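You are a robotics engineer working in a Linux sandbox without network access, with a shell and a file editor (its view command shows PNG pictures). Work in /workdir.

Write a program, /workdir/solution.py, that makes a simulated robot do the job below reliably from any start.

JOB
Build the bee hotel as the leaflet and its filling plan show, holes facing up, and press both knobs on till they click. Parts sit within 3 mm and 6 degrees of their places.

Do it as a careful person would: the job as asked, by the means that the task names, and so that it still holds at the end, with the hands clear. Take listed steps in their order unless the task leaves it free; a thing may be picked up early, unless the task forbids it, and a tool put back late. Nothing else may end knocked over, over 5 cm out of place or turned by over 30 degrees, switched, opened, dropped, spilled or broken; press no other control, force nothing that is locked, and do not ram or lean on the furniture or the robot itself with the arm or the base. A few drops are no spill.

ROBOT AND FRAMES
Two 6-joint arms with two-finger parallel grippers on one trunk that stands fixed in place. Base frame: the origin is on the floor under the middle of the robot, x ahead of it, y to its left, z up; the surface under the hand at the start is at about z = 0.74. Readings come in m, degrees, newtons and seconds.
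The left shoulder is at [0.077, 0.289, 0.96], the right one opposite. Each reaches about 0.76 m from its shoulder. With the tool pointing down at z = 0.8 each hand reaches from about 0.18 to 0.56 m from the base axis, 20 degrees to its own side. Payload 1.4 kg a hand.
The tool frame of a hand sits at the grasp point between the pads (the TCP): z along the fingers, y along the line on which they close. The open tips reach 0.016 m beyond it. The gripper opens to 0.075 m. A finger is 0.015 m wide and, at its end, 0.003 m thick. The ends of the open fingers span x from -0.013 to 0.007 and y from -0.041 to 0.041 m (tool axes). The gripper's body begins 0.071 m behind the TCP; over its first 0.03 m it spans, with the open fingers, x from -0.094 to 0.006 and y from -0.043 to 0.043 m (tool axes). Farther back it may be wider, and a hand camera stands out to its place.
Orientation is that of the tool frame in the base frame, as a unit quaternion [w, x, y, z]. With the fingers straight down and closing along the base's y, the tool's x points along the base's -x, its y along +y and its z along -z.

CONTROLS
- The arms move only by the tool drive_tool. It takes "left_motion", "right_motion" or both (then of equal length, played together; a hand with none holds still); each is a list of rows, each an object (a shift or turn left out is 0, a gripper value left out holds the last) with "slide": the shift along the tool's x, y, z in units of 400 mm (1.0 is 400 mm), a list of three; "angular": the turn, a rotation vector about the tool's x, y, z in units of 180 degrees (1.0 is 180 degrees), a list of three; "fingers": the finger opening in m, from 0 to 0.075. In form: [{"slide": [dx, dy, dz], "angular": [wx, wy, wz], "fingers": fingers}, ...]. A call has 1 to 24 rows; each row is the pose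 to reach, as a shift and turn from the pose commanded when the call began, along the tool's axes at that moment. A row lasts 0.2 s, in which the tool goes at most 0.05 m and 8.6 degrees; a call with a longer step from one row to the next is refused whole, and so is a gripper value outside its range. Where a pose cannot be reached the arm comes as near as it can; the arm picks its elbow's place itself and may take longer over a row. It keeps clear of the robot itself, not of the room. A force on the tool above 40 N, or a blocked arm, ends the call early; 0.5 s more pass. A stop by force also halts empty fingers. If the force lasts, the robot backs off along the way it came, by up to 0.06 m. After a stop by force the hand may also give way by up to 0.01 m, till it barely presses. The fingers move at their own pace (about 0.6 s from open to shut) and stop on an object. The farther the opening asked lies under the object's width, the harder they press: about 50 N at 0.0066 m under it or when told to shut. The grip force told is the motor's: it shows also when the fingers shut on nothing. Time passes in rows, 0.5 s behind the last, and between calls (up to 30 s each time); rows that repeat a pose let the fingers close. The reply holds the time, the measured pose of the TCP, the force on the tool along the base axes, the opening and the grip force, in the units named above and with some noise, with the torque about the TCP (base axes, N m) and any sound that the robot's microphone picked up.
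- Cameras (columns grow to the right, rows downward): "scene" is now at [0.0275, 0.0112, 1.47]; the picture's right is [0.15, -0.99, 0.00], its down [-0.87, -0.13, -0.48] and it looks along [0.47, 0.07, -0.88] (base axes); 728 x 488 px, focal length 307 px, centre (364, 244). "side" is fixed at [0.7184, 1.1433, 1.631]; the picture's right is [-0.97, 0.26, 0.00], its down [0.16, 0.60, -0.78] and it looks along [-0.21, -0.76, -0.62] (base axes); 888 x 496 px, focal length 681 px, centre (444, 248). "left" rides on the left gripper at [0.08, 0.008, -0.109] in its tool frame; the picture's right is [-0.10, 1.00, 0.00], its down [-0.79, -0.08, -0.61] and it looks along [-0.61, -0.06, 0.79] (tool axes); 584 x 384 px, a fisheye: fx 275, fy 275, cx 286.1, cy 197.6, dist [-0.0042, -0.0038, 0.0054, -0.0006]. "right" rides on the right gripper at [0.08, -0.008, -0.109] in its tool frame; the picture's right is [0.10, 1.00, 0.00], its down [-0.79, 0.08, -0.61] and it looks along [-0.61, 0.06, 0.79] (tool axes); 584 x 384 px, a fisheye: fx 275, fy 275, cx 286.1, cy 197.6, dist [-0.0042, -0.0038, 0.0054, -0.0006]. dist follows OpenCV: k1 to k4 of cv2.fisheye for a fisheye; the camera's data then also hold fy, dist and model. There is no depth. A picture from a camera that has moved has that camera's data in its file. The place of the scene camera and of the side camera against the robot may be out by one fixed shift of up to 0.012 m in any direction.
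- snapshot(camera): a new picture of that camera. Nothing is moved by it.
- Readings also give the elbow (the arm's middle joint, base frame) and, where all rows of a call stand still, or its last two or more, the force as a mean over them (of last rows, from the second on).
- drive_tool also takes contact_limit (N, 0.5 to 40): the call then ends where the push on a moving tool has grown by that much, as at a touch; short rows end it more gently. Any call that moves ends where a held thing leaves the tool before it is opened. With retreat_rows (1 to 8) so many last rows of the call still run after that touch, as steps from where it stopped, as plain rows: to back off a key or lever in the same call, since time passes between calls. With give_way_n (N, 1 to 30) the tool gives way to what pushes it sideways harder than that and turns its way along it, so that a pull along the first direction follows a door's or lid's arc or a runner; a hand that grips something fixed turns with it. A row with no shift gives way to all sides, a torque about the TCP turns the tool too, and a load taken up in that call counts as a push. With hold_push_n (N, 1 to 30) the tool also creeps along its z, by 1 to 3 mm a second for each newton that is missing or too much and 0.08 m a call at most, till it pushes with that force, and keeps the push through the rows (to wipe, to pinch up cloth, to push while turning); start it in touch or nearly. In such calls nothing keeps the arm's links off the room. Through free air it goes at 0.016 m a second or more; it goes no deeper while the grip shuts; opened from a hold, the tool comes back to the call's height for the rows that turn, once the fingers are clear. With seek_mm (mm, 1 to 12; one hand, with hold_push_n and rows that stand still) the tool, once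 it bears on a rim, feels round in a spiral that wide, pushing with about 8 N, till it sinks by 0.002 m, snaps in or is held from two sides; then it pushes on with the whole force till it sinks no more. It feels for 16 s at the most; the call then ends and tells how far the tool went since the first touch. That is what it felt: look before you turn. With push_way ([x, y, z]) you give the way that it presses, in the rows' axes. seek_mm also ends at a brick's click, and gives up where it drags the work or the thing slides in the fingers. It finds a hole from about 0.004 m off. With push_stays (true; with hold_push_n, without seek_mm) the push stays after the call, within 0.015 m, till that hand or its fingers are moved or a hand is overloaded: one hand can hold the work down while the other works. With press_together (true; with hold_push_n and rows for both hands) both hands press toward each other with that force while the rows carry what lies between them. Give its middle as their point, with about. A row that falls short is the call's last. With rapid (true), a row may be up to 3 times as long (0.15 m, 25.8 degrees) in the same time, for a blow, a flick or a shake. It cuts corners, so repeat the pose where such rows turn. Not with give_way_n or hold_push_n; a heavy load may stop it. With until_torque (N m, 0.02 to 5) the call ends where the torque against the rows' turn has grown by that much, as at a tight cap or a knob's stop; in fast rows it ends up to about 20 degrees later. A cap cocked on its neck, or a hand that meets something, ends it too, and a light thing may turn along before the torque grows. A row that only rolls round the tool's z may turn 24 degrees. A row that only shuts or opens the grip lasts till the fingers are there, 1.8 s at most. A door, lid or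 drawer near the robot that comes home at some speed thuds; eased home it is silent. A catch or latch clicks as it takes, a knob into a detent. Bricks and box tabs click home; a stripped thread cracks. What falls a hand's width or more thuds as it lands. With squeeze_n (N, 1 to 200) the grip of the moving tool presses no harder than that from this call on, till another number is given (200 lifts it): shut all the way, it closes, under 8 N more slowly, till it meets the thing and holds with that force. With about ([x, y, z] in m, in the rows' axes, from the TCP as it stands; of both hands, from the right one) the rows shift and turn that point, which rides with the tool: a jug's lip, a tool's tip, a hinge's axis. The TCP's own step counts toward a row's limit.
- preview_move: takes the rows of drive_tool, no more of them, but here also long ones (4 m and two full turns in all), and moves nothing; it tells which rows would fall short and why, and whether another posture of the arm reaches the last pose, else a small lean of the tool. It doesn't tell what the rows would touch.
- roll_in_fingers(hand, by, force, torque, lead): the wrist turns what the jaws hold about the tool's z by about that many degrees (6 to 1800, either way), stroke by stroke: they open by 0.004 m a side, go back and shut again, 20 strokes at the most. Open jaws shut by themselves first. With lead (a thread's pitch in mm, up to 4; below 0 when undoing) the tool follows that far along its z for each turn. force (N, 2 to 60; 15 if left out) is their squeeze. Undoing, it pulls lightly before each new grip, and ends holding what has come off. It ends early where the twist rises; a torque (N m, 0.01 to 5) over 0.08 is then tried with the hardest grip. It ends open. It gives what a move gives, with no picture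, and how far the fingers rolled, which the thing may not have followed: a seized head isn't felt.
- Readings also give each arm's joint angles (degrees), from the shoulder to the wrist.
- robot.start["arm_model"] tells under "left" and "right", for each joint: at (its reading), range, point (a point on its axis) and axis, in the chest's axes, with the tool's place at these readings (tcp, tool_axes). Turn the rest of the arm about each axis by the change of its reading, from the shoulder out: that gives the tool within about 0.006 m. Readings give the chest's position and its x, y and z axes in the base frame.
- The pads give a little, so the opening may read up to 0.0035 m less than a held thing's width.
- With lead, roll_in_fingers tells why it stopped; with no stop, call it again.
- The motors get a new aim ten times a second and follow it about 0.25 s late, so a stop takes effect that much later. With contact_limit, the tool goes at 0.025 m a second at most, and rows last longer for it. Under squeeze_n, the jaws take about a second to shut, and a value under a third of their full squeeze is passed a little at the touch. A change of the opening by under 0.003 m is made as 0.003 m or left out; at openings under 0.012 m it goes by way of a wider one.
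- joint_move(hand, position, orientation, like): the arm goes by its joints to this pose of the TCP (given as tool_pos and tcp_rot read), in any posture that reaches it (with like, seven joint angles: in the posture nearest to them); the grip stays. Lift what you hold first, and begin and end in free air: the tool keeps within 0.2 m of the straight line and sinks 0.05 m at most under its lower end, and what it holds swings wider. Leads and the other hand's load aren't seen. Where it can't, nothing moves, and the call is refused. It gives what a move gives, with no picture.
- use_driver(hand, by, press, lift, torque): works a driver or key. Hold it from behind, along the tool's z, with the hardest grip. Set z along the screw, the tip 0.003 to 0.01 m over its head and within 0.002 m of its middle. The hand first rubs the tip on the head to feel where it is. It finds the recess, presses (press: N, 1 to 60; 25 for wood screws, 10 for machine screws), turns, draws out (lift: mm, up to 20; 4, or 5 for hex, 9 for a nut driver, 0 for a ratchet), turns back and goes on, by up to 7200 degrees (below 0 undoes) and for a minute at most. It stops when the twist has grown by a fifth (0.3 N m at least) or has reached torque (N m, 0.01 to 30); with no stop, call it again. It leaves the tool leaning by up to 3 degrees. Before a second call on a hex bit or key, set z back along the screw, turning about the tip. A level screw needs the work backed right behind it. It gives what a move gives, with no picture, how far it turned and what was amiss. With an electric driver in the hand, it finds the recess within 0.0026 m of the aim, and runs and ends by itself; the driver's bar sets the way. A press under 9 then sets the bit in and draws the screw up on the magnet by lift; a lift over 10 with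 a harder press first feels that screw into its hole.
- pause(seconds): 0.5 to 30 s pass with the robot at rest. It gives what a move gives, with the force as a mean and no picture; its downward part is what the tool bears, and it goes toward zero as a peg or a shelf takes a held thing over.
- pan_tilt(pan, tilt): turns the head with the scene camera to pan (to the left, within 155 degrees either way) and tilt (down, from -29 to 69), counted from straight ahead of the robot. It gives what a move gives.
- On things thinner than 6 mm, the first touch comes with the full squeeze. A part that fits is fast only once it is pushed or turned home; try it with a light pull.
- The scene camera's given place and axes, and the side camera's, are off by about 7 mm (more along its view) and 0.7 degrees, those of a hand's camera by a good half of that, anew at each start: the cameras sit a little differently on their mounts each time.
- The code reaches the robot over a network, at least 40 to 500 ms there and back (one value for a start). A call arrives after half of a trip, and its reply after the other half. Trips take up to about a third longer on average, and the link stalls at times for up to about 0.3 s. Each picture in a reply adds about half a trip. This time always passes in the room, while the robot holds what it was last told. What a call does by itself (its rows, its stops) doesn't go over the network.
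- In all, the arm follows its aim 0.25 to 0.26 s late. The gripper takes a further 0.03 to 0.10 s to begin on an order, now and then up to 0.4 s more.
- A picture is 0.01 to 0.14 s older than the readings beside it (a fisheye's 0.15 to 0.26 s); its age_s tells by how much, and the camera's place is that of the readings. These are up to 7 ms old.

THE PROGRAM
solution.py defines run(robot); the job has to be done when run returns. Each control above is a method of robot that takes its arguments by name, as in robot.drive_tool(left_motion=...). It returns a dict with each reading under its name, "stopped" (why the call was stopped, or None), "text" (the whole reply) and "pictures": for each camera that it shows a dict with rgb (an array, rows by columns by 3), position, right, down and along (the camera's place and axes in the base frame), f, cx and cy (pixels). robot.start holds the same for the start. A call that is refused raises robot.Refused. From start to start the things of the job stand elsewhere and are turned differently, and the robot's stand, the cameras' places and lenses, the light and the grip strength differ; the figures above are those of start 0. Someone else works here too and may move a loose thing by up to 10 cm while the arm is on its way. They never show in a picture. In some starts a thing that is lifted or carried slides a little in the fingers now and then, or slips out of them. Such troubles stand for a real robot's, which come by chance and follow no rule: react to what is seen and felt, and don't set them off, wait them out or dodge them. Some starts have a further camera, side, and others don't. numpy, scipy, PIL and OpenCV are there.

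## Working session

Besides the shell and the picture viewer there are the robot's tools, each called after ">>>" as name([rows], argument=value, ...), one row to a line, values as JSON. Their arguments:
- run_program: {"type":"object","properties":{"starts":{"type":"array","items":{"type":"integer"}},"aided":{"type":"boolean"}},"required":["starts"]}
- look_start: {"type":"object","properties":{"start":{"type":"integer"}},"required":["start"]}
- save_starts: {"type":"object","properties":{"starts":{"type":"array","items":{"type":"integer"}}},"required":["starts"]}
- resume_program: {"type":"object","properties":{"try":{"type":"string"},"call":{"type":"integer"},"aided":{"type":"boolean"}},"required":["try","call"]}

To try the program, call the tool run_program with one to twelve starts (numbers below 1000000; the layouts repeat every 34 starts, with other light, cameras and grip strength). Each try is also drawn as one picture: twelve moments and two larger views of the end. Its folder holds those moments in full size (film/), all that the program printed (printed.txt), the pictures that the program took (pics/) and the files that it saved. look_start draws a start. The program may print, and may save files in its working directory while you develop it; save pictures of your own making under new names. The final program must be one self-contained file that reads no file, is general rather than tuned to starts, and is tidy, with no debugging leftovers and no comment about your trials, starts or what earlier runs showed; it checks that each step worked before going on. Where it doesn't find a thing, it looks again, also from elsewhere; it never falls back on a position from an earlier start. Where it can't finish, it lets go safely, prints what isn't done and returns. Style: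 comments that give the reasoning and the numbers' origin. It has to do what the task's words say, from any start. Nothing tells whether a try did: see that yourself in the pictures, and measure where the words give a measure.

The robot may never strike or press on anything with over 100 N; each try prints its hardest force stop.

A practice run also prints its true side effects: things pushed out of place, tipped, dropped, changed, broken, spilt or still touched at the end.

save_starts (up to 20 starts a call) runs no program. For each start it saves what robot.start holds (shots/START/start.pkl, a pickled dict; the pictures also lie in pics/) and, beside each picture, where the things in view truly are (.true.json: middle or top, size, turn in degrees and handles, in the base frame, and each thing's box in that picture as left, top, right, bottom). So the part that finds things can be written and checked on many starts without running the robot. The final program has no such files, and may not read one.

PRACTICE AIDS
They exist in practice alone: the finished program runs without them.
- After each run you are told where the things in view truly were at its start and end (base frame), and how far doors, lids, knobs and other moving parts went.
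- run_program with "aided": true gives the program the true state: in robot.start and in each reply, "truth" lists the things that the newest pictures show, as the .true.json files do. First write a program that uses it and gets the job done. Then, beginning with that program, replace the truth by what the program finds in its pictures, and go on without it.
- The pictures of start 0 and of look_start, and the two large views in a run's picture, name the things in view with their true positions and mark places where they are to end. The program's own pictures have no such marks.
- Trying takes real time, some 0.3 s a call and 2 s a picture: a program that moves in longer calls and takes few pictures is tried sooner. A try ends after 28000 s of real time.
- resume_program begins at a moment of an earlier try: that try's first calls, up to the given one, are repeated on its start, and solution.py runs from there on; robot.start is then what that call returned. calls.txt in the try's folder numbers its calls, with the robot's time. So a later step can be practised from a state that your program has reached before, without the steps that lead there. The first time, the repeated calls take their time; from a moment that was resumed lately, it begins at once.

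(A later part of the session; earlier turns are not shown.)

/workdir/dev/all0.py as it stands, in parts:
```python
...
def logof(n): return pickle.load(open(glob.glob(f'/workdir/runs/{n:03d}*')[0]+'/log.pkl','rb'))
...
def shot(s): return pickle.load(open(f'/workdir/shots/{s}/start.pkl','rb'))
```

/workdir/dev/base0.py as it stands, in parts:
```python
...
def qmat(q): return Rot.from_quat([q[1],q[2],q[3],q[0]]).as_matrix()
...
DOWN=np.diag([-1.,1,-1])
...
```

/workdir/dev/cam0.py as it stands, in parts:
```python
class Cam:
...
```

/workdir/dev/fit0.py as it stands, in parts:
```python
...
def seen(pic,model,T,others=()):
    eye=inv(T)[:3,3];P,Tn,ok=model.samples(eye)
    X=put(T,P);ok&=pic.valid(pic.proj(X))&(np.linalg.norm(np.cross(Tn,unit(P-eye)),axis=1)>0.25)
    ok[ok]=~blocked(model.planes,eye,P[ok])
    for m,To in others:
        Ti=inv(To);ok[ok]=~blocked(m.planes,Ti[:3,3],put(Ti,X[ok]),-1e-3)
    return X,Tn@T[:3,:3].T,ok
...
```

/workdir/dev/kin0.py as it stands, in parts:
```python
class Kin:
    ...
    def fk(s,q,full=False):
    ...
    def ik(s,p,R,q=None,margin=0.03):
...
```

View /workdir/tmp/a.png

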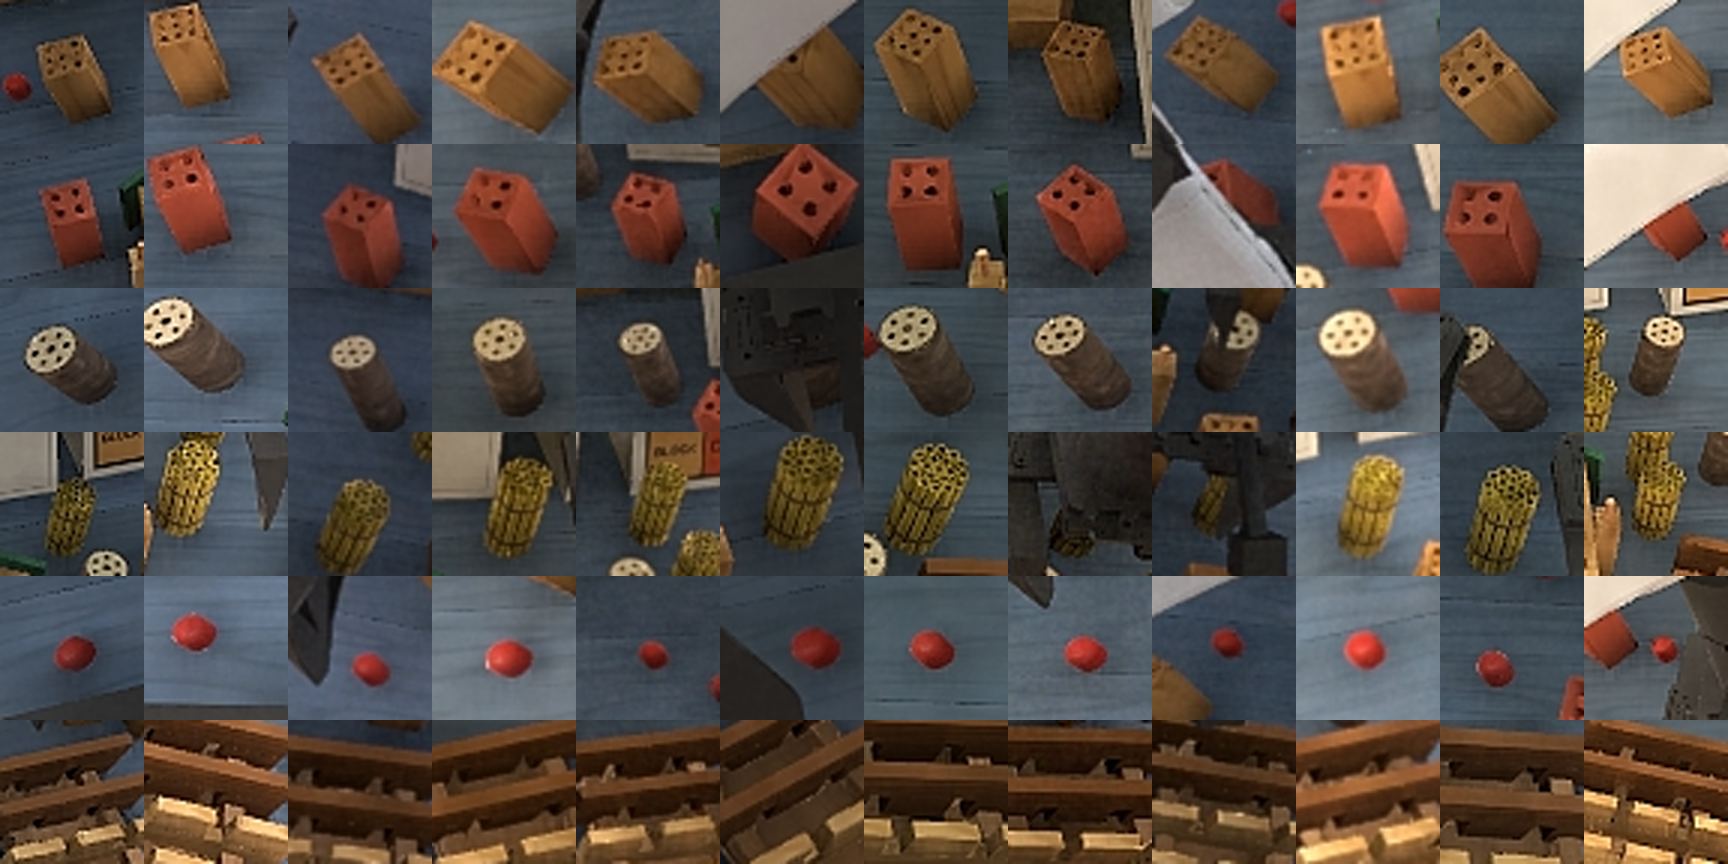

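```bash
cd /workdir; cat > tmp/t.py <<'E'
exec(open('dev/all0.py').read())
for h in('left','right'):
  rows=[]
  for s in range(34):
    d=shot(s);K=Kin(d['arm_model'][h]);q=np.radians([0,0,90,90,90,0]);p,R,J,P=K.fk(q,True)
    c=Cam(d['pictures'][h]);p0,R0=K.fk(K.at)
    rows.append(np.r_[p,Rot.from_matrix(R@DOWN.T).as_rotvec(),P.ravel(),J[3:].T.ravel(),R0.T@(c.p-p0),(R0.T@c.R).T.ravel()])
  rows=np.array(rows);print(h);print(rows.mean(0).round(5).reshape(-1,3)[:].tolist());print(rows.std(0).max(),rows.std(0)[:6],rows.std(0)[-12:])
L=logof(7);K=Kin(L[0]['arm_model']['left']);X=[];Y=[];M=[]
for i,e in enumerate(L):
    if e['tag']=='snap':
        c=Cam(e['pics']['left']);f=L[i-1];R=qmat(f['left_tcp_rot']);M.append(R.T@(c.p-f['left_tool_pos']))
print(np.mean(M,0),np.std(M,0))
for e in L+logof(8):
    if e['tag'] in('ramp','wait','step','go'):
        p,R=np.array(e['left_tool_pos']),qmat(e['left_tcp_rot']);q=K.ik(p,R,np.radians(np.array(e['left_joint angles'])[[0,1,3,4,5,6]]));qc=K.ik(*e['cmd']['left'],q)
        J=K.fk(q,True)[2];X.append(q-qc);Y.append(J.T@np.r_[e['left_wrist_force'],e['left_torque']])
X=np.array(X);Y=np.array(Y)
for j in range(6): print(j,np.polyfit(X[:,j],Y[:,j],1),np.corrcoef(X[:,j],Y[:,j])[0,1])
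E
python3 tmp/t.py
```

```text
left
[[0.281, 0.3, 1.0437], [-0.0, -2e-05, 0.0], [0.06, 0.3, 0.9191], [0.08001, 0.29997, 0.96], [0.08, 0.29997, 1.22399], [0.325, 0.29997, 1.284], [0.36451, 0.3, 1.21], [0.325, 0.29999, 1.1747], [0.0, 0.0, -1.0], [-0.0, 1.0, 0.0], [-0.0, 1.0, 0.0], [-0.0, 1.0, 0.0], [1.0, 1e-05, 2e-05], [-2e-05, -0.0, 1.0], [0.08009, 0.00762, -0.10922], [-0.09732, 0.99525, -2e-05], [-0.78699, -0.07697, -0.61214], [-0.60924, -0.05955, 0.79075]]
0.000867652131251959 [0.     0.     0.     0.0001 0.0001 0.0001] [0.0006 0.0005 0.0002 0.0008 0.0001 0.0008 0.0006 0.0009 0.0008 0.0008 0.0008 0.0006]
right
[[0.28099, -0.30001, 1.0437], [-1e-05, 2e-05, -1e-05], [0.06, -0.3, 0.9191], [0.08001, -0.29998, 0.96], [0.08, -0.29998, 1.224], [0.32499, -0.29998, 1.284], [0.3645, -0.30001, 1.20999], [0.32499, -0.30001, 1.1747], [0.0, 0.0, 1.0], [0.0, 1.0, 0.0], [0.0, 1.0, -0.0], [0.0, 1.0, -0.0], [-1.0, 0.0, 2e-05], [-1e-05, -0.0, -1.0], [0.08023, -0.00782, -0.11087], [0.09762, 0.99522, 2e-05], [-0.78693, 0.0772, -0.61219], [-0.60927, 0.05975, 0.79071]]
0.0008655781809170955 [0.     0.     0.     0.0001 0.0001 0.0001] [0.0005 0.0005 0.0003 0.0008 0.0001 0.0009 0.0006 0.0008 0.0007 0.0008 0.0008 0.0006]
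[ 0.08    0.0071 -0.1093] [0.0002 0.0002 0.0002]
0 [59.2269  0.007 ] 0.770058519233065
1 [48.1067 -0.1436] 0.7126389485555057
2 [82.6866 -0.0534] 0.5415218308993336
3 [11.1093 -0.0874] 0.19750778414478218
4 [ 1.0868 -0.027 ] 0.06915830311055712
5 [11.8422  0.0058] 0.6666264256710175
```

```bash
cd /workdir; df -h . | tail -1; mkdir -p src; cat > src/10_geometry.py <<'E'
# ---------------------------------------------------------------------------------------------
# Rigid motions.  A pose is a 4 x 4 matrix; a small motion is (shift, rotation vector).
# ---------------------------------------------------------------------------------------------

def unit(v):
    v = np.asarray(v, float)
    return v / (np.linalg.norm(v, axis=-1, keepdims=True) + 1e-12)


def turn(axis, angle):
    """Rotation matrices about axis 0, 1 or 2, for one angle or an array of them."""
    c, s = np.cos(angle), np.sin(angle)
    i, j = (axis + 1) % 3, (axis + 2) % 3
    R = np.zeros(np.shape(angle) + (3, 3))
    R[..., axis, axis] = 1
    R[..., i, i], R[..., j, j], R[..., i, j], R[..., j, i] = c, c, -s, s
    return R


def pose(p=(0, 0, 0), R=np.eye(3)):
    p, R = np.asarray(p, float), np.asarray(R, float)
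    T = np.zeros(np.broadcast_shapes(p.shape[:-1], R.shape[:-2]) + (4, 4))
    T[..., :3, :3], T[..., :3, 3], T[..., 3, 3] = R, p, 1
    return T


def inv(T):
    R = np.swapaxes(T[..., :3, :3], -1, -2)
    return pose(-(R @ T[..., :3, 3:])[..., 0], R)


def put(T, points):
    return np.asarray(points) @ np.swapaxes(T[..., :3, :3], -1, -2) + (
        T[..., None, :3, 3] if T.ndim > 2 else T[:3, 3])


def motion(d):
    return pose(d[..., :3], Rotation.from_rotvec(d[..., 3:]).as_matrix())


def motion_of(T):
    return np.r_[T[:3, 3], Rotation.from_matrix(T[:3, :3]).as_rotvec()]


def blend(A, B, t):
    """The pose a fraction t of the straight way from A to B."""
    w = Rotation.from_matrix(B[:3, :3] @ A[:3, :3].T).as_rotvec()
    return pose(A[:3, 3] + t * (B[:3, 3] - A[:3, 3]), Rotation.from_rotvec(t * w).as_matrix() @ A[:3, :3])


def spread(T, shifts, turns):
    """Covariance of small motions in the outer frame, from deviations along T's own axes."""
    A = np.zeros((6, 6))
    A[:3, :3] = A[3:, 3:] = T[:3, :3]
    A[:3, 3:] = np.cross(T[:3, 3], T[:3, :3].T).T
    A = A * np.r_[np.broadcast_to(shifts, 3), np.broadcast_to(turns, 3)]
    return A @ A.T


def yaw_of(T):
    return np.arctan2(T[1, 0], T[0, 0])


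def wrap(angle, period=2 * np.pi):
    return (angle + period / 2) % period - period / 2


def shifted(T, v):
    return pose(v) @ T


E
cat > src/20_kin.py <<'E'
# ---------------------------------------------------------------------------------------------
# Kinematics.  Lengths and ranges are those of robot.start["arm_model"], turned to the posture
# "upper arm up, forearm ahead, fingers down", from which the six angles q are counted here:
# base yaw, three parallel pitches, a sideways swing of the wrist and the hand's roll.
# ---------------------------------------------------------------------------------------------

SIDE = {"left": 1, "right": -1}
DOWN = np.diag([-1.0, 1.0, -1.0])               # the tool's axes with the fingers straight down
SHOULDER_OUT, UPPER_ARM, WRIST_DROP = 0.02, 0.264, 0.074
FOREARM = np.array([0.245, 0.0, 0.06])
WRIST_TO_TCP = np.array([-0.044, 0.0, -0.1663])
# The elbow is straight at -76 degrees; it is kept 12 degrees short of that.  The other ranges
# keep 4 degrees in hand for the lead that friction asks for.
Q_LOW = np.array([-140, -60, -64, -170, -80, -114]) * DEG
Q_HIGH = np.array([140, 110, 75, -5, 80, 114]) * DEG


def arm_base(hand):
    return np.array([0.06, 0.3 * SIDE[hand], 0.96])


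def forward(hand, q):
    pitch = np.cumsum(q[..., 1:4], axis=-1)
    reach = (turn(1, pitch[..., 0])[..., 2] * UPPER_ARM + turn(1, pitch[..., 1]) @ FOREARM
             - turn(1, pitch[..., 2])[..., 2] * WRIST_DROP + [SHOULDER_OUT, 0, 0])
    yaw = turn(2, q[..., 0])
    R = yaw @ turn(1, pitch[..., 2]) @ turn(0, q[..., 4]) @ turn(2, q[..., 5])
    return pose(arm_base(hand) + (yaw @ reach[..., None])[..., 0] + R @ WRIST_TO_TCP, R @ DOWN)


def inverse(hand, T):
    """Angles (elbow up) for tool poses T.  A pose too far off comes out with a straight elbow."""
    R = T[..., :3, :3] @ DOWN
    wrist = T[..., :3, 3] - R @ WRIST_TO_TCP - arm_base(hand)
    yaw = np.arctan2(wrist[..., 1], wrist[..., 0])
    M = turn(2, -yaw) @ R
    pitch = np.arctan2(M[..., 0, 2], M[..., 2, 2])
    out = np.hypot(wrist[..., 0], wrist[..., 1]) - SHOULDER_OUT + WRIST_DROP * np.sin(pitch)
    up = wrist[..., 2] + WRIST_DROP * np.cos(pitch)
    fore = np.linalg.norm(FOREARM)
    bend = np.arccos(np.clip((out ** 2 + up ** 2 - UPPER_ARM ** 2 - fore ** 2) / (2 * UPPER_ARM * fore), -1, 1))
    shoulder = np.arctan2(out, up) - np.arctan2(fore * np.sin(bend), UPPER_ARM + fore * np.cos(bend))
    elbow = bend - np.arctan2(FOREARM[0], FOREARM[2])
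    return np.stack([yaw, shoulder, elbow, pitch - shoulder - elbow,
                     -np.arcsin(np.clip(M[..., 1, 2], -1, 1)), np.arctan2(M[..., 1, 0], M[..., 1, 1])], -1)


def slack(q):
    """How far the angles are from the nearest end of their ranges; below 0 is out of reach."""
    return np.minimum(q - Q_LOW, Q_HIGH - q).min(-1)


def tool_turned(yaw, pitch):
    """Fingers down, turned by yaw, then swung forward (away from the hand's camera) by pitch."""
    return turn(2, yaw) @ turn(1, -np.asarray(pitch)) @ DOWN


E
cat > src/00_head.py <<'E'
"""Builds the bee hotel."""

import cv2
import numpy as np
from scipy.spatial.transform import Rotation

DEG = np.pi / 180
MM = 0.001


E
cat > dev/rec.py <<'E'


# ---- development only: records every call for offline replay
import pickle as _pk, traceback as _tb, time as _tm
class _Rec:
    def __init__(s, robot):
        s.r = robot; s.start = robot.start; s.Refused = robot.Refused; s.log = []; s.add('start', {}, robot.start); s.t0=_tm.time()
    def add(s, name, kw, rep):
        d = dict(rep); d['pictures'] = {c: {k: v for k, v in p.items() if k != 'rgb'} for c, p in rep.get('pictures', {}).items()}
        s.log.append(dict(name=name, kw=kw, rep=d))
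    def __getattr__(s, name):
        f = getattr(s.r, name)
        def call(**kw):
            try: rep = f(**kw)
            except s.Refused as e:
                s.log.append(dict(name=name, kw=kw, refused=str(e))); raise
            s.add(name, kw, rep); return rep
        return call
_run = run
_REC = None
def run(robot):
    global _REC
    _REC = rec = _Rec(robot)
    try: _run(rec)
    finally:
        _pk.dump(rec.log, open('log.pkl', 'wb'))
E
cat > dev/collect.py <<'E'
def quat(R):
    x,y,z,w=Rotation.from_matrix(R).as_quat(); return [float(w),float(x),float(y),float(z)]
class A:
    def __init__(s,robot,h):
        s.r=robot;s.h=h;s.take(robot.start);T=shifted(forward(h,s.q),[-0.01,0,0.01])
        s.take(robot.joint_move(hand=h,position=T[:3,3].tolist(),orientation=quat(T[:3,:3])));s.aim=inverse(h,T);s.goal=s.aim.copy();s.dir=np.zeros(6)
    def take(s,rep):
        w,x,y,z=rep[s.h+'_tcp_rot'];s.q=inverse(s.h,pose(rep[s.h+'_tool_pos'],Rotation.from_quat([x,y,z,w]).as_matrix()));s.rep=rep
    def go(s,q,fingers=None,speed=0.03):
        A0,B=forward(s.h,s.goal),forward(s.h,q);d=q-s.goal
        n=int(np.ceil(max(np.linalg.norm(B[:3,3]-A0[:3,3])/speed*1.3,np.abs(d).max()/(5*DEG),2)*1.6))
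        s.dir=np.where(np.abs(d)>0.3*DEG,np.sign(d),s.dir);lead=s.dir*np.array([.3,1,.3,.65,.5,.3])*DEG
        qs=[s.goal+d*(1-np.cos(np.pi*k/n))/2+lead for k in range(1,n+1)];qs.append(qs[-1])
        for i in range(0,len(qs),24):
            Ti=inv(forward(s.h,s.aim));rows=[]
            for x in qs[i:i+24]:
                m=motion_of(Ti@forward(s.h,x));rows.append({'slide':(m[:3]/.4).tolist(),'angular':(m[3:]/np.pi).tolist()})
                if fingers is not None: rows[-1]['fingers']=fingers
            s.take(s.r.drive_tool(**{s.h+'_motion':rows}));s.aim=x
            if s.rep['stopped']: print('STOP',s.rep['stopped'])
        s.goal=q;s.r.log[-1].update(hand=s.h,goal=q,aim=s.aim,q=s.q,dir=s.dir,d=d)
def run(robot):
    arms={h:A(robot,h) for h in SIDE};rng=np.random.default_rng(1)
    park=lambda h:np.array([100*SIDE[h],-10,5,-10,0,0])*DEG
    for h,a in arms.items(): a.go(park(h))
    robot.pan_tilt(pan=0,tilt=62)
    th=robot.snapshot(camera='scene')['truth']
    def aimat(h,p,yaw,pitch):
        for pt in np.arange(pitch,60*DEG,5*DEG):
            q=inverse(h,pose(p,tool_turned(yaw,pt)))
            if slack(q)>0.05: return q
    for h,a in arms.items():
        mine=[t for t in th if t['centre'][1]*SIDE[h]>0];seen=set()
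        a.go(inverse(h,pose([.3,.33*SIDE[h],1.0],tool_turned(0,10*DEG))))
        for t in mine:
            if t['name'] in seen: continue
            seen.add(t['name']);c=np.array(t['centre']);v=c-arm_base(h);yaw=np.arctan2(v[1],v[0])
            if 'div' in t['name']: yaw=wrap(t['yaw']*DEG,np.pi)%np.pi
            for z in(0.95,max(0.87,t['foot_top_z'][1]+.05)):
                q=aimat(h,[c[0],c[1],z],yaw,rng.uniform(5,25)*DEG)
                if q is not None: a.go(q)
            if q is None: continue
            robot.snapshot(camera=h)
            q=aimat(h,[c[0],c[1],0.95],yaw,15*DEG)
            if q is not None:a.go(q)
        for w,yaw in((.044,0),(.024,-40),(.012,-85),(.075,-10)):
            q=aimat(h,[.44+rng.uniform(-.04,.04),rng.uniform(-.03,.03)-0.03,0.93],yaw*SIDE[h]*DEG,rng.uniform(5,30)*DEG)
            if q is not None: a.go(q,w);robot.snapshot(camera=h)
        a.go(inverse(h,pose([.3,.33*SIDE[h],1.0],tool_turned(0,10*DEG))));a.go(park(h))
    robot.snapshot(camera='scene')
E
cat src/00* src/10* src/20* dev/collect.py dev/rec.py > solution.py
cat > tmp/t.py <<'E'
exec(open('solution.py').read())
import pickle
for h in SIDE:
    d=pickle.load(open('shots/7/start.pkl','rb'));w,x,y,z=d[h+'_tcp_rot'];T=pose(d[h+'_tool_pos'],Rotation.from_quat([x,y,z,w]).as_matrix())
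    q=inverse(h,T);print(q/DEG,d[h+'_joint angles'],np.abs(forward(h,q)-T).max(), forward(h,np.array([100*SIDE[h],-10,5,-10,0,0])*DEG)[:3,3])
E
python3 tmp/t.py
```

```text
/dev/vda        252G  1.8G   80G   3% /
[ 23.32317205   5.92925053   8.59255566 -14.28115959   0.60189693
 -23.09272522] [-23.4, 6.0, 0.0, 98.5, 75.8, 90.5, -23.1] 5.551115123125783e-16 [0.01959403 0.52915365 1.05761407]
[ 13.20734328   9.17998927  -1.07996686  -8.89174177   0.87466286
 -12.98420377] [13.2, 9.2, 0.0, 88.9, 81.1, 89.2, 13.0] 3.3306690738754696e-16 [ 0.01959403 -0.52915365  1.05761407]
```

>>> run_program(starts=[2,3,5,9,22,23,25,26], aided=true)

```text
start 2: the program ran to its end; ended at 181 s after 72 calls; force stops 0; side effects: none; picture: runs/009_start2/film.png
truly, at the start (base frame, m): long divider middle [0.204, -0.471, 0.776], turned -90.0 degrees; short divider middle [0.29, -0.471, 0.776], turned -90.0 degrees; long divider middle [0.247, -0.471, 0.776], turned -90.0 degrees; short divider middle [0.333, -0.471, 0.776], turned -90.0 degrees; drilled block middle [0.411, -0.562, 0.782], turned -5.0 degrees; clay block middle [0.442, 0.013, 0.782], turned 5.0 degrees; drilled block middle [0.38, -0.625, 0.782], turned -89.0 degrees; reed bundle middle [0.484, -0.536, 0.782], turned -163.0 degrees; drilled log middle [0.431, -0.316, 0.783], turned -82.0 degrees; reed bundle middle [0.465, -0.409, 0.782], turned 145.0 degrees; drilled log middle [0.353, 0.299, 0.783], turned 34.0 degrees; reed bundle middle [0.527, -0.319, 0.782], turned -144.0 degrees; drilled block middle [0.551, 0.186, 0.782], turned -174.0 degrees; bird guard middle [0.284, 0.128, 0.754], turned -90.0 degrees; red knob middle [0.582, 0.257, 0.751], turned 141.0 degrees; red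 knob middle [0.223, 0.368, 0.751], turned 53.0 degrees
truly, at the end (base frame, m): long divider middle [0.204, -0.471, 0.776], turned -90.0 degrees; short divider middle [0.29, -0.471, 0.776], turned -90.0 degrees; long divider middle [0.247, -0.471, 0.776], turned -90.0 degrees; short divider middle [0.333, -0.471, 0.776], turned -90.0 degrees; drilled block middle [0.411, -0.562, 0.782], turned -5.0 degrees; clay block middle [0.442, 0.013, 0.782], turned 5.0 degrees; drilled block middle [0.38, -0.625, 0.782], turned -89.0 degrees; reed bundle middle [0.484, -0.536, 0.782], turned -163.0 degrees; drilled log middle [0.431, -0.316, 0.783], turned -82.0 degrees; reed bundle middle [0.465, -0.409, 0.782], turned 145.0 degrees; drilled log middle [0.353, 0.299, 0.783], turned 34.0 degrees; reed bundle middle [0.527, -0.319, 0.782], turned -144.0 degrees; drilled block middle [0.551, 0.186, 0.782], turned -174.0 degrees; bird guard middle [0.284, 0.128, 0.754], turned -90.0 degrees; red knob middle [0.582, 0.257, 0.751], turned 141.0 degrees; red knob middle [0.223, 0.368, 0.751], turned 53.0 degrees

start 3: the program ran to its end; ended at 181 s after 74 calls; force stops 0; side effects: none; picture: runs/009_start3/film.png
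truly, at the start (base frame, m): long divider middle [0.291, -0.481, 0.776], turned -63.0 degrees; short divider middle [0.368, -0.443, 0.776], turned -63.0 degrees; long divider middle [0.329, -0.462, 0.776], turned -63.0 degrees; short divider middle [0.406, -0.423, 0.776], turned -63.0 degrees; drilled block middle [0.505, -0.453, 0.782], turned 86.0 degrees; clay block middle [0.545, 0.116, 0.782], turned -106.0 degrees; drilled block middle [0.498, -0.375, 0.782], turned 8.0 degrees; reed bundle middle [0.51, -0.538, 0.782], turned -47.0 degrees; drilled log middle [0.569, -0.446, 0.783], turned -101.0 degrees; reed bundle middle [0.483, -0.622, 0.782], turned 69.0 degrees; drilled log middle [0.668, 0.112, 0.783], turned 1.0 degrees; reed bundle middle [0.259, -0.273, 0.782], turned -92.0 degrees; drilled block middle [0.693, 0.265, 0.782], turned -60.0 degrees; bird guard middle [0.351, 0.149, 0.754], turned 90.0 degrees; red knob middle [0.393, 0.335, 0.751], turned -169.0 degrees; red knob middle [0.305, 0.338, 0.751], turned -59.0 degrees
truly, at the end (base frame, m): long divider middle [0.291, -0.481, 0.776], turned -63.0 degrees; short divider middle [0.368, -0.443, 0.776], turned -63.0 degrees; long divider middle [0.329, -0.462, 0.776], turned -63.0 degrees; short divider middle [0.406, -0.423, 0.776], turned -63.0 degrees; drilled block middle [0.505, -0.453, 0.782], turned 86.0 degrees; clay block middle [0.497, 0.06, 0.782], turned -106.0 degrees; drilled block middle [0.498, -0.375, 0.782], turned 8.0 degrees; reed bundle middle [0.51, -0.538, 0.782], turned -47.0 degrees; drilled log middle [0.569, -0.446, 0.783], turned -101.0 degrees; reed bundle middle [0.483, -0.622, 0.782], turned 69.0 degrees; drilled log middle [0.668, 0.112, 0.783], turned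 1.0 degrees; reed bundle middle [0.259, -0.273, 0.782], turned -92.0 degrees; drilled block middle [0.693, 0.265, 0.782], turned -60.0 degrees; bird guard middle [0.351, 0.149, 0.754], turned 90.0 degrees; red knob middle [0.393, 0.335, 0.751], turned -169.0 degrees; red knob middle [0.305, 0.338, 0.751], turned -59.0 degrees

start 5: the program ran to its end; ended at 178 s after 78 calls; force stops 0; side effects: none; picture: runs/009_start5/film.png
truly, at the start (base frame, m): long divider middle [0.287, -0.17, 0.776], turned -84.0 degrees; short divider middle [0.373, -0.161, 0.776], turned -84.0 degrees; long divider middle [0.33, -0.165, 0.776], turned -84.0 degrees; short divider middle [0.415, -0.157, 0.776], turned -84.0 degrees; drilled block middle [0.517, -0.28, 0.782], turned 6.0 degrees; clay block middle [0.618, 0.36, 0.782], turned 166.0 degrees; drilled block middle [0.502, -0.198, 0.782], turned -87.0 degrees; reed bundle middle [0.431, -0.364, 0.782], turned 108.0 degrees; drilled log middle [0.62, -0.243, 0.783], turned -163.0 degrees; reed bundle middle [0.631, -0.17, 0.782], turned -18.0 degrees; drilled log middle [0.631, 0.568, 0.783], turned -17.0 degrees; reed bundle middle [0.493, -0.1, 0.782], turned -69.0 degrees; drilled block middle [0.422, 0.556, 0.782], turned 142.0 degrees; bird guard middle [0.363, 0.364, 0.754], turned -84.0 degrees; red knob middle [0.526, 0.347, 0.751], turned -55.0 degrees; red knob middle [0.327, 0.602, 0.751], turned -2.0 degrees
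truly, at the end (base frame, m): long divider middle [0.287, -0.17, 0.776], turned -84.0 degrees; short divider middle [0.373, -0.161, 0.776], turned -84.0 degrees; long divider middle [0.33, -0.165, 0.776], turned -84.0 degrees; short divider middle [0.415, -0.157, 0.776], turned -84.0 degrees; drilled block middle [0.517, -0.28, 0.782], turned 6.0 degrees; clay block middle [0.618, 0.36, 0.782], turned 166.0 degrees; drilled block middle [0.502, -0.198, 0.782], turned -87.0 degrees; reed bundle middle [0.431, -0.364, 0.782], turned 108.0 degrees; drilled log middle [0.62, -0.243, 0.783], turned -163.0 degrees; reed bundle middle [0.631, -0.17, 0.782], turned -18.0 degrees; drilled log middle [0.631, 0.568, 0.783], turned -17.0 degrees; reed bundle middle [0.493, -0.1, 0.782], turned -69.0 degrees; drilled block middle [0.422, 0.556, 0.782], turned 142.0 degrees; bird guard middle [0.363, 0.364, 0.754], turned -84.0 degrees; red knob middle [0.526, 0.347, 0.751], turned -55.0 degrees; red knob middle [0.327, 0.602, 0.751], turned -2.0 degrees

start 9: the program ran to its end; ended at 195 s after 76 calls; force stops 0; side effects: none; picture: runs/009_start9/film.png
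truly, at the start (base frame, m): long divider middle [0.205, -0.397, 0.776], turned -75.0 degrees; short divider middle [0.289, -0.375, 0.776], turned -75.0 degrees; long divider middle [0.247, -0.386, 0.776], turned -75.0 degrees; short divider middle [0.33, -0.364, 0.776], turned -75.0 degrees; drilled block middle [0.543, -0.38, 0.782], turned -99.0 degrees; clay block middle [0.212, -0.133, 0.782], turned -55.0 degrees; drilled block middle [0.396, -0.536, 0.782], turned -123.0 degrees; reed bundle middle [0.319, -0.561, 0.782], turned -144.0 degrees; drilled log middle [0.189, -0.239, 0.783], turned 77.0 degrees; reed bundle middle [0.44, -0.412, 0.782], turned -162.0 degrees; drilled log middle [0.439, 0.083, 0.783], turned 41.0 degrees; reed bundle middle [0.421, -0.299, 0.782], turned -99.0 degrees; drilled block middle [0.53, 0.276, 0.782], turned -20.0 degrees; bird guard middle [0.268, 0.201, 0.754], turned -97.0 degrees; red knob middle [0.521, 0.112, 0.751], turned 69.0 degrees; red knob middle [0.37, 0.371, 0.751], turned -168.0 degrees
truly, at the end (base frame, m): long divider middle [0.205, -0.397, 0.776], turned -75.0 degrees; short divider middle [0.289, -0.375, 0.776], turned -75.0 degrees; long divider middle [0.247, -0.386, 0.776], turned -75.0 degrees; short divider middle [0.33, -0.364, 0.776], turned -75.0 degrees; drilled block middle [0.543, -0.38, 0.782], turned -99.0 degrees; clay block middle [0.212, -0.133, 0.782], turned -55.0 degrees; drilled block middle [0.396, -0.536, 0.782], turned -123.0 degrees; reed bundle middle [0.319, -0.561, 0.782], turned -144.0 degrees; drilled log middle [0.189, -0.239, 0.783], turned 77.0 degrees; reed bundle middle [0.44, -0.412, 0.782], turned -162.0 degrees; drilled log middle [0.439, 0.083, 0.783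], turned 41.0 degrees; reed bundle middle [0.421, -0.299, 0.782], turned -99.0 degrees; drilled block middle [0.53, 0.276, 0.782], turned -20.0 degrees; bird guard middle [0.268, 0.201, 0.754], turned -97.0 degrees; red knob middle [0.521, 0.112, 0.751], turned 69.0 degrees; red knob middle [0.37, 0.371, 0.751], turned -168.0 degrees

start 22: the program ran to its end; ended at 187 s after 81 calls; force stops 0; side effects: none; picture: runs/009_start22/film.png
truly, at the start (base frame, m): long divider middle [0.229, -0.26, 0.776], turned -93.0 degrees; short divider middle [0.315, -0.265, 0.776], turned -93.0 degrees; long divider middle [0.272, -0.263, 0.776], turned -93.0 degrees; short divider middle [0.358, -0.268, 0.776], turned -93.0 degrees; drilled block middle [0.494, -0.149, 0.782], turned -174.0 degrees; clay block middle [0.19, 0.45, 0.782], turned -62.0 degrees; drilled block middle [0.306, -0.119, 0.782], turned -176.0 degrees; reed bundle middle [0.471, -0.364, 0.782], turned 87.0 degrees; drilled log middle [0.412, -0.121, 0.783], turned -102.0 degrees; reed bundle middle [0.39, -0.416, 0.782], turned 45.0 degrees; drilled log middle [0.554, 0.526, 0.783], turned 145.0 degrees; reed bundle middle [0.454, -0.231, 0.782], turned 173.0 degrees; drilled block middle [0.311, 0.497, 0.782], turned -19.0 degrees; bird guard middle [0.377, 0.3, 0.754], turned -163.0 degrees; red knob middle [0.391, 0.476, 0.751], turned -121.0 degrees; red knob middle [0.495, 0.452, 0.751], turned 44.0 degrees
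truly, at the end (base frame, m): long divider middle [0.229, -0.26, 0.776], turned -93.0 degrees; short divider middle [0.315, -0.265, 0.776], turned -93.0 degrees; long divider middle [0.272, -0.263, 0.776], turned -93.0 degrees; short divider middle [0.358, -0.268, 0.776], turned -93.0 degrees; drilled block middle [0.494, -0.149, 0.782], turned -174.0 degrees; clay block middle [0.19, 0.45, 0.782], turned -62.0 degrees; drilled block middle [0.306, -0.119, 0.782], turned -176.0 degrees; reed bundle middle [0.471, -0.364, 0.782], turned 87.0 degrees; drilled log middle [0.412, -0.121, 0.783], turned -102.0 degrees; reed bundle middle [0.39, -0.416, 0.782], turned 45.0 degrees; drilled log middle [0.554, 0.526, 0.783], turned 145.0 degrees; reed bundle middle [0.454, -0.231, 0.782], turned 173.0 degrees; drilled block middle [0.311, 0.497, 0.782], turned -19.0 degrees; bird guard middle [0.377, 0.3, 0.754], turned -163.0 degrees; red knob middle [0.391, 0.476, 0.751], turned -121.0 degrees; red knob middle [0.495, 0.452, 0.751], turned 44.0 degrees

start 23: the program ran to its end; ended at 205 s after 85 calls; force stops 0; side effects: none; picture: runs/009_start23/film.png
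truly, at the start (base frame, m): long divider middle [0.317, -0.386, 0.776], turned -97.0 degrees; short divider middle [0.403, -0.397, 0.776], turned -97.0 degrees; long divider middle [0.36, -0.391, 0.776], turned -97.0 degrees; short divider middle [0.445, -0.402, 0.776], turned -97.0 degrees; drilled block middle [0.51, -0.407, 0.782], turned -90.0 degrees; clay block middle [0.605, 0.205, 0.782], turned 11.0 degrees; drilled block middle [0.432, -0.258, 0.782], turned -99.0 degrees; reed bundle middle [0.543, -0.531, 0.782], turned 127.0 degrees; drilled log middle [0.316, -0.238, 0.783], turned 138.0 degrees; reed bundle middle [0.619, -0.441, 0.782], turned 20.0 degrees; drilled log middle [0.521, 0.32, 0.783], turned -4.0 degrees; reed bundle middle [0.442, -0.573, 0.782], turned -119.0 degrees; drilled block middle [0.729, 0.263, 0.782], turned 31.0 degrees; bird guard middle [0.368, 0.184, 0.754], turned -85.0 degrees; red knob middle [0.446, 0.365, 0.751], turned -92.0 degrees; red knob middle [0.697, 0.137, 0.751], turned 14.0 degrees
truly, at the end (base frame, m): long divider middle [0.317, -0.386, 0.776], turned -97.0 degrees; short divider middle [0.403, -0.397, 0.776], turned -97.0 degrees; long divider middle [0.36, -0.391, 0.776], turned -97.0 degrees; short divider middle [0.445, -0.402, 0.776], turned -97.0 degrees; drilled block middle [0.51, -0.407, 0.782], turned -90.0 degrees; clay block middle [0.605, 0.205, 0.782], turned 11.0 degrees; drilled block middle [0.432, -0.258, 0.782], turned -99.0 degrees; reed bundle middle [0.543, -0.531, 0.782], turned 127.0 degrees; drilled log middle [0.316, -0.238, 0.783], turned 138.0 degrees; reed bundle middle [0.619, -0.441, 0.782], turned 20.0 degrees; drilled log middle [0.521, 0.32, 0.783], turned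 -4.0 degrees; reed bundle middle [0.442, -0.573, 0.782], turned -119.0 degrees; drilled block middle [0.729, 0.263, 0.782], turned 31.0 degrees; bird guard middle [0.368, 0.184, 0.754], turned -85.0 degrees; red knob middle [0.446, 0.365, 0.751], turned -92.0 degrees; red knob middle [0.697, 0.137, 0.751], turned 14.0 degrees

start 25: the program ran to its end; ended at 196 s after 81 calls; force stops 0; side effects: none; picture: runs/009_start25/film.png
truly, at the start (base frame, m): long divider middle [0.206, -0.29, 0.776], turned -90.0 degrees; short divider middle [0.292, -0.29, 0.776], turned -90.0 degrees; long divider middle [0.249, -0.29, 0.776], turned -90.0 degrees; short divider middle [0.335, -0.29, 0.776], turned -90.0 degrees; drilled block middle [0.396, -0.339, 0.782], turned 10.0 degrees; clay block middle [0.496, 0.179, 0.782], turned -145.0 degrees; drilled block middle [0.214, -0.045, 0.782], turned 75.0 degrees; reed bundle middle [0.487, -0.298, 0.782], turned -140.0 degrees; drilled log middle [0.217, -0.131, 0.783], turned 147.0 degrees; reed bundle middle [0.422, -0.193, 0.782], turned 97.0 degrees; drilled log middle [0.535, 0.345, 0.783], turned -125.0 degrees; reed bundle middle [0.507, -0.188, 0.782], turned -114.0 degrees; drilled block middle [0.454, 0.293, 0.782], turned 172.0 degrees; bird guard middle [0.285, 0.284, 0.754], turned -70.0 degrees; red knob middle [0.471, 0.391, 0.751], turned -90.0 degrees; red knob middle [0.207, 0.5, 0.751], turned 143.0 degrees
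truly, at the end (base frame, m): long divider middle [0.206, -0.29, 0.776], turned -90.0 degrees; short divider middle [0.292, -0.29, 0.776], turned -90.0 degrees; long divider middle [0.249, -0.29, 0.776], turned -90.0 degrees; short divider middle [0.335, -0.29, 0.776], turned -90.0 degrees; drilled block middle [0.396, -0.339, 0.782], turned 10.0 degrees; clay block middle [0.496, 0.179, 0.782], turned -145.0 degrees; drilled block middle [0.214, -0.045, 0.782], turned 75.0 degrees; reed bundle middle [0.487, -0.298, 0.782], turned -140.0 degrees; drilled log middle [0.217, -0.131, 0.783], turned 147.0 degrees; reed bundle middle [0.422, -0.193, 0.782], turned 97.0 degrees; drilled log middle [0.568, 0.279, 0.783], turned -128.0 degrees; reed bundle middle [0.507, -0.188, 0.782], turned -114.0 degrees; drilled block middle [0.454, 0.293, 0.782], turned 172.0 degrees; bird guard middle [0.285, 0.284, 0.754], turned -70.0 degrees; red knob middle [0.471, 0.391, 0.751], turned -90.0 degrees; red knob middle [0.207, 0.5, 0.751], turned 143.0 degrees

start 26: the program crashed; ended at 2 s after 2 calls; force stops 0; side effects: none; picture: runs/009_start26/film.png
truly, at the start (base frame, m): long divider middle [0.233, -0.279, 0.776], turned -91.0 degrees; short divider middle [0.319, -0.28, 0.776], turned -91.0 degrees; long divider middle [0.276, -0.28, 0.776], turned -91.0 degrees; short divider middle [0.362, -0.281, 0.776], turned -91.0 degrees; drilled block middle [0.442, -0.331, 0.782], turned -23.0 degrees; clay block middle [0.459, 0.279, 0.782], turned -177.0 degrees; drilled block middle [0.484, -0.249, 0.782], turned -165.0 degrees; reed bundle middle [0.547, -0.327, 0.782], turned 2.0 degrees; drilled log middle [0.268, -0.098, 0.783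], turned -12.0 degrees; reed bundle middle [0.518, -0.403, 0.782], turned -95.0 degrees; drilled log middle [0.557, 0.593, 0.783], turned -28.0 degrees; reed bundle middle [0.575, -0.151, 0.782], turned 109.0 degrees; drilled block middle [0.361, 0.373, 0.782], turned 139.0 degrees; bird guard middle [0.319, 0.55, 0.754], turned -97.0 degrees; red knob middle [0.534, 0.397, 0.751], turned 33.0 degrees; red knob middle [0.649, 0.385, 0.751], turned 175.0 degrees
truly, at the end (base frame, m): long divider middle [0.233, -0.279, 0.776], turned -91.0 degrees; short divider middle [0.319, -0.28, 0.776], turned -91.0 degrees; long divider middle [0.276, -0.28, 0.776], turned -91.0 degrees; short divider middle [0.362, -0.281, 0.776], turned -91.0 degrees; drilled block middle [0.442, -0.331, 0.782], turned -23.0 degrees; clay block middle [0.459, 0.279, 0.782], turned -177.0 degrees; drilled block middle [0.484, -0.249, 0.782], turned -165.0 degrees; reed bundle middle [0.547, -0.327, 0.782], turned 2.0 degrees; drilled log middle [0.268, -0.098, 0.783], turned -12.0 degrees; reed bundle middle [0.518, -0.403, 0.782], turned -95.0 degrees; drilled log middle [0.557, 0.593, 0.783], turned -28.0 degrees; reed bundle middle [0.575, -0.151, 0.782], turned 109.0 degrees; drilled block middle [0.361, 0.373, 0.782], turned 139.0 degrees; bird guard middle [0.319, 0.55, 0.754], turned -97.0 degrees; red knob middle [0.534, 0.397, 0.751], turned 33.0 degrees; red knob middle [0.649, 0.385, 0.751], turned 175.0 degrees
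Traceback (most recent call last):
  File "solution.py", line 212, in run
    try: _run(rec)
         ~~~~^^^^^
  File "solution.py", line 161, in run
    arms={h:A(robot,h) for h in SIDE};rng=np.random.default_rng(1)
            ~^^^^^^^^^
  File "solution.py", line 144, in __init__
    s.take(robot.joint_move(hand=h,position=T[:3,3].tolist(),orientation=quat(T[:3,:3])));s.aim=inverse(h,T);s.goal=s.aim.copy();s.dir=np.zeros(6)
           ~~~~~~~~~~~~~~~~^^^^^^^^^^^^^^^^^^^^^^^^^^^^^^^^^^^^^^^^^^^^^^^^^^^^^^^^^^^^^
  File "solution.py", line 202, in call
    try: rep = f(**kw)
               ~^^^^^^
Refused: it found no way there; nothing moved
```

```bash
cd /workdir; ls -R src dev | head -50; wc -l src/* dev/*.py
```

```text
dev:
all0.py
base0.py
cam0.py
collect.py
fit0.py
house0.py
kin0.py
mont.py
rec.py
zoom.py

src:
00_head.py
10_geometry.py
20_kin.py
   10 src/00_head.py
   71 src/10_geometry.py
   57 src/20_kin.py
   37 dev/all0.py
   48 dev/base0.py
   28 dev/cam0.py
   50 dev/collect.py
  124 dev/fit0.py
   13 dev/house0.py
   29 dev/kin0.py
   17 dev/mont.py
   26 dev/rec.py
   14 dev/zoom.py
  524 total
```

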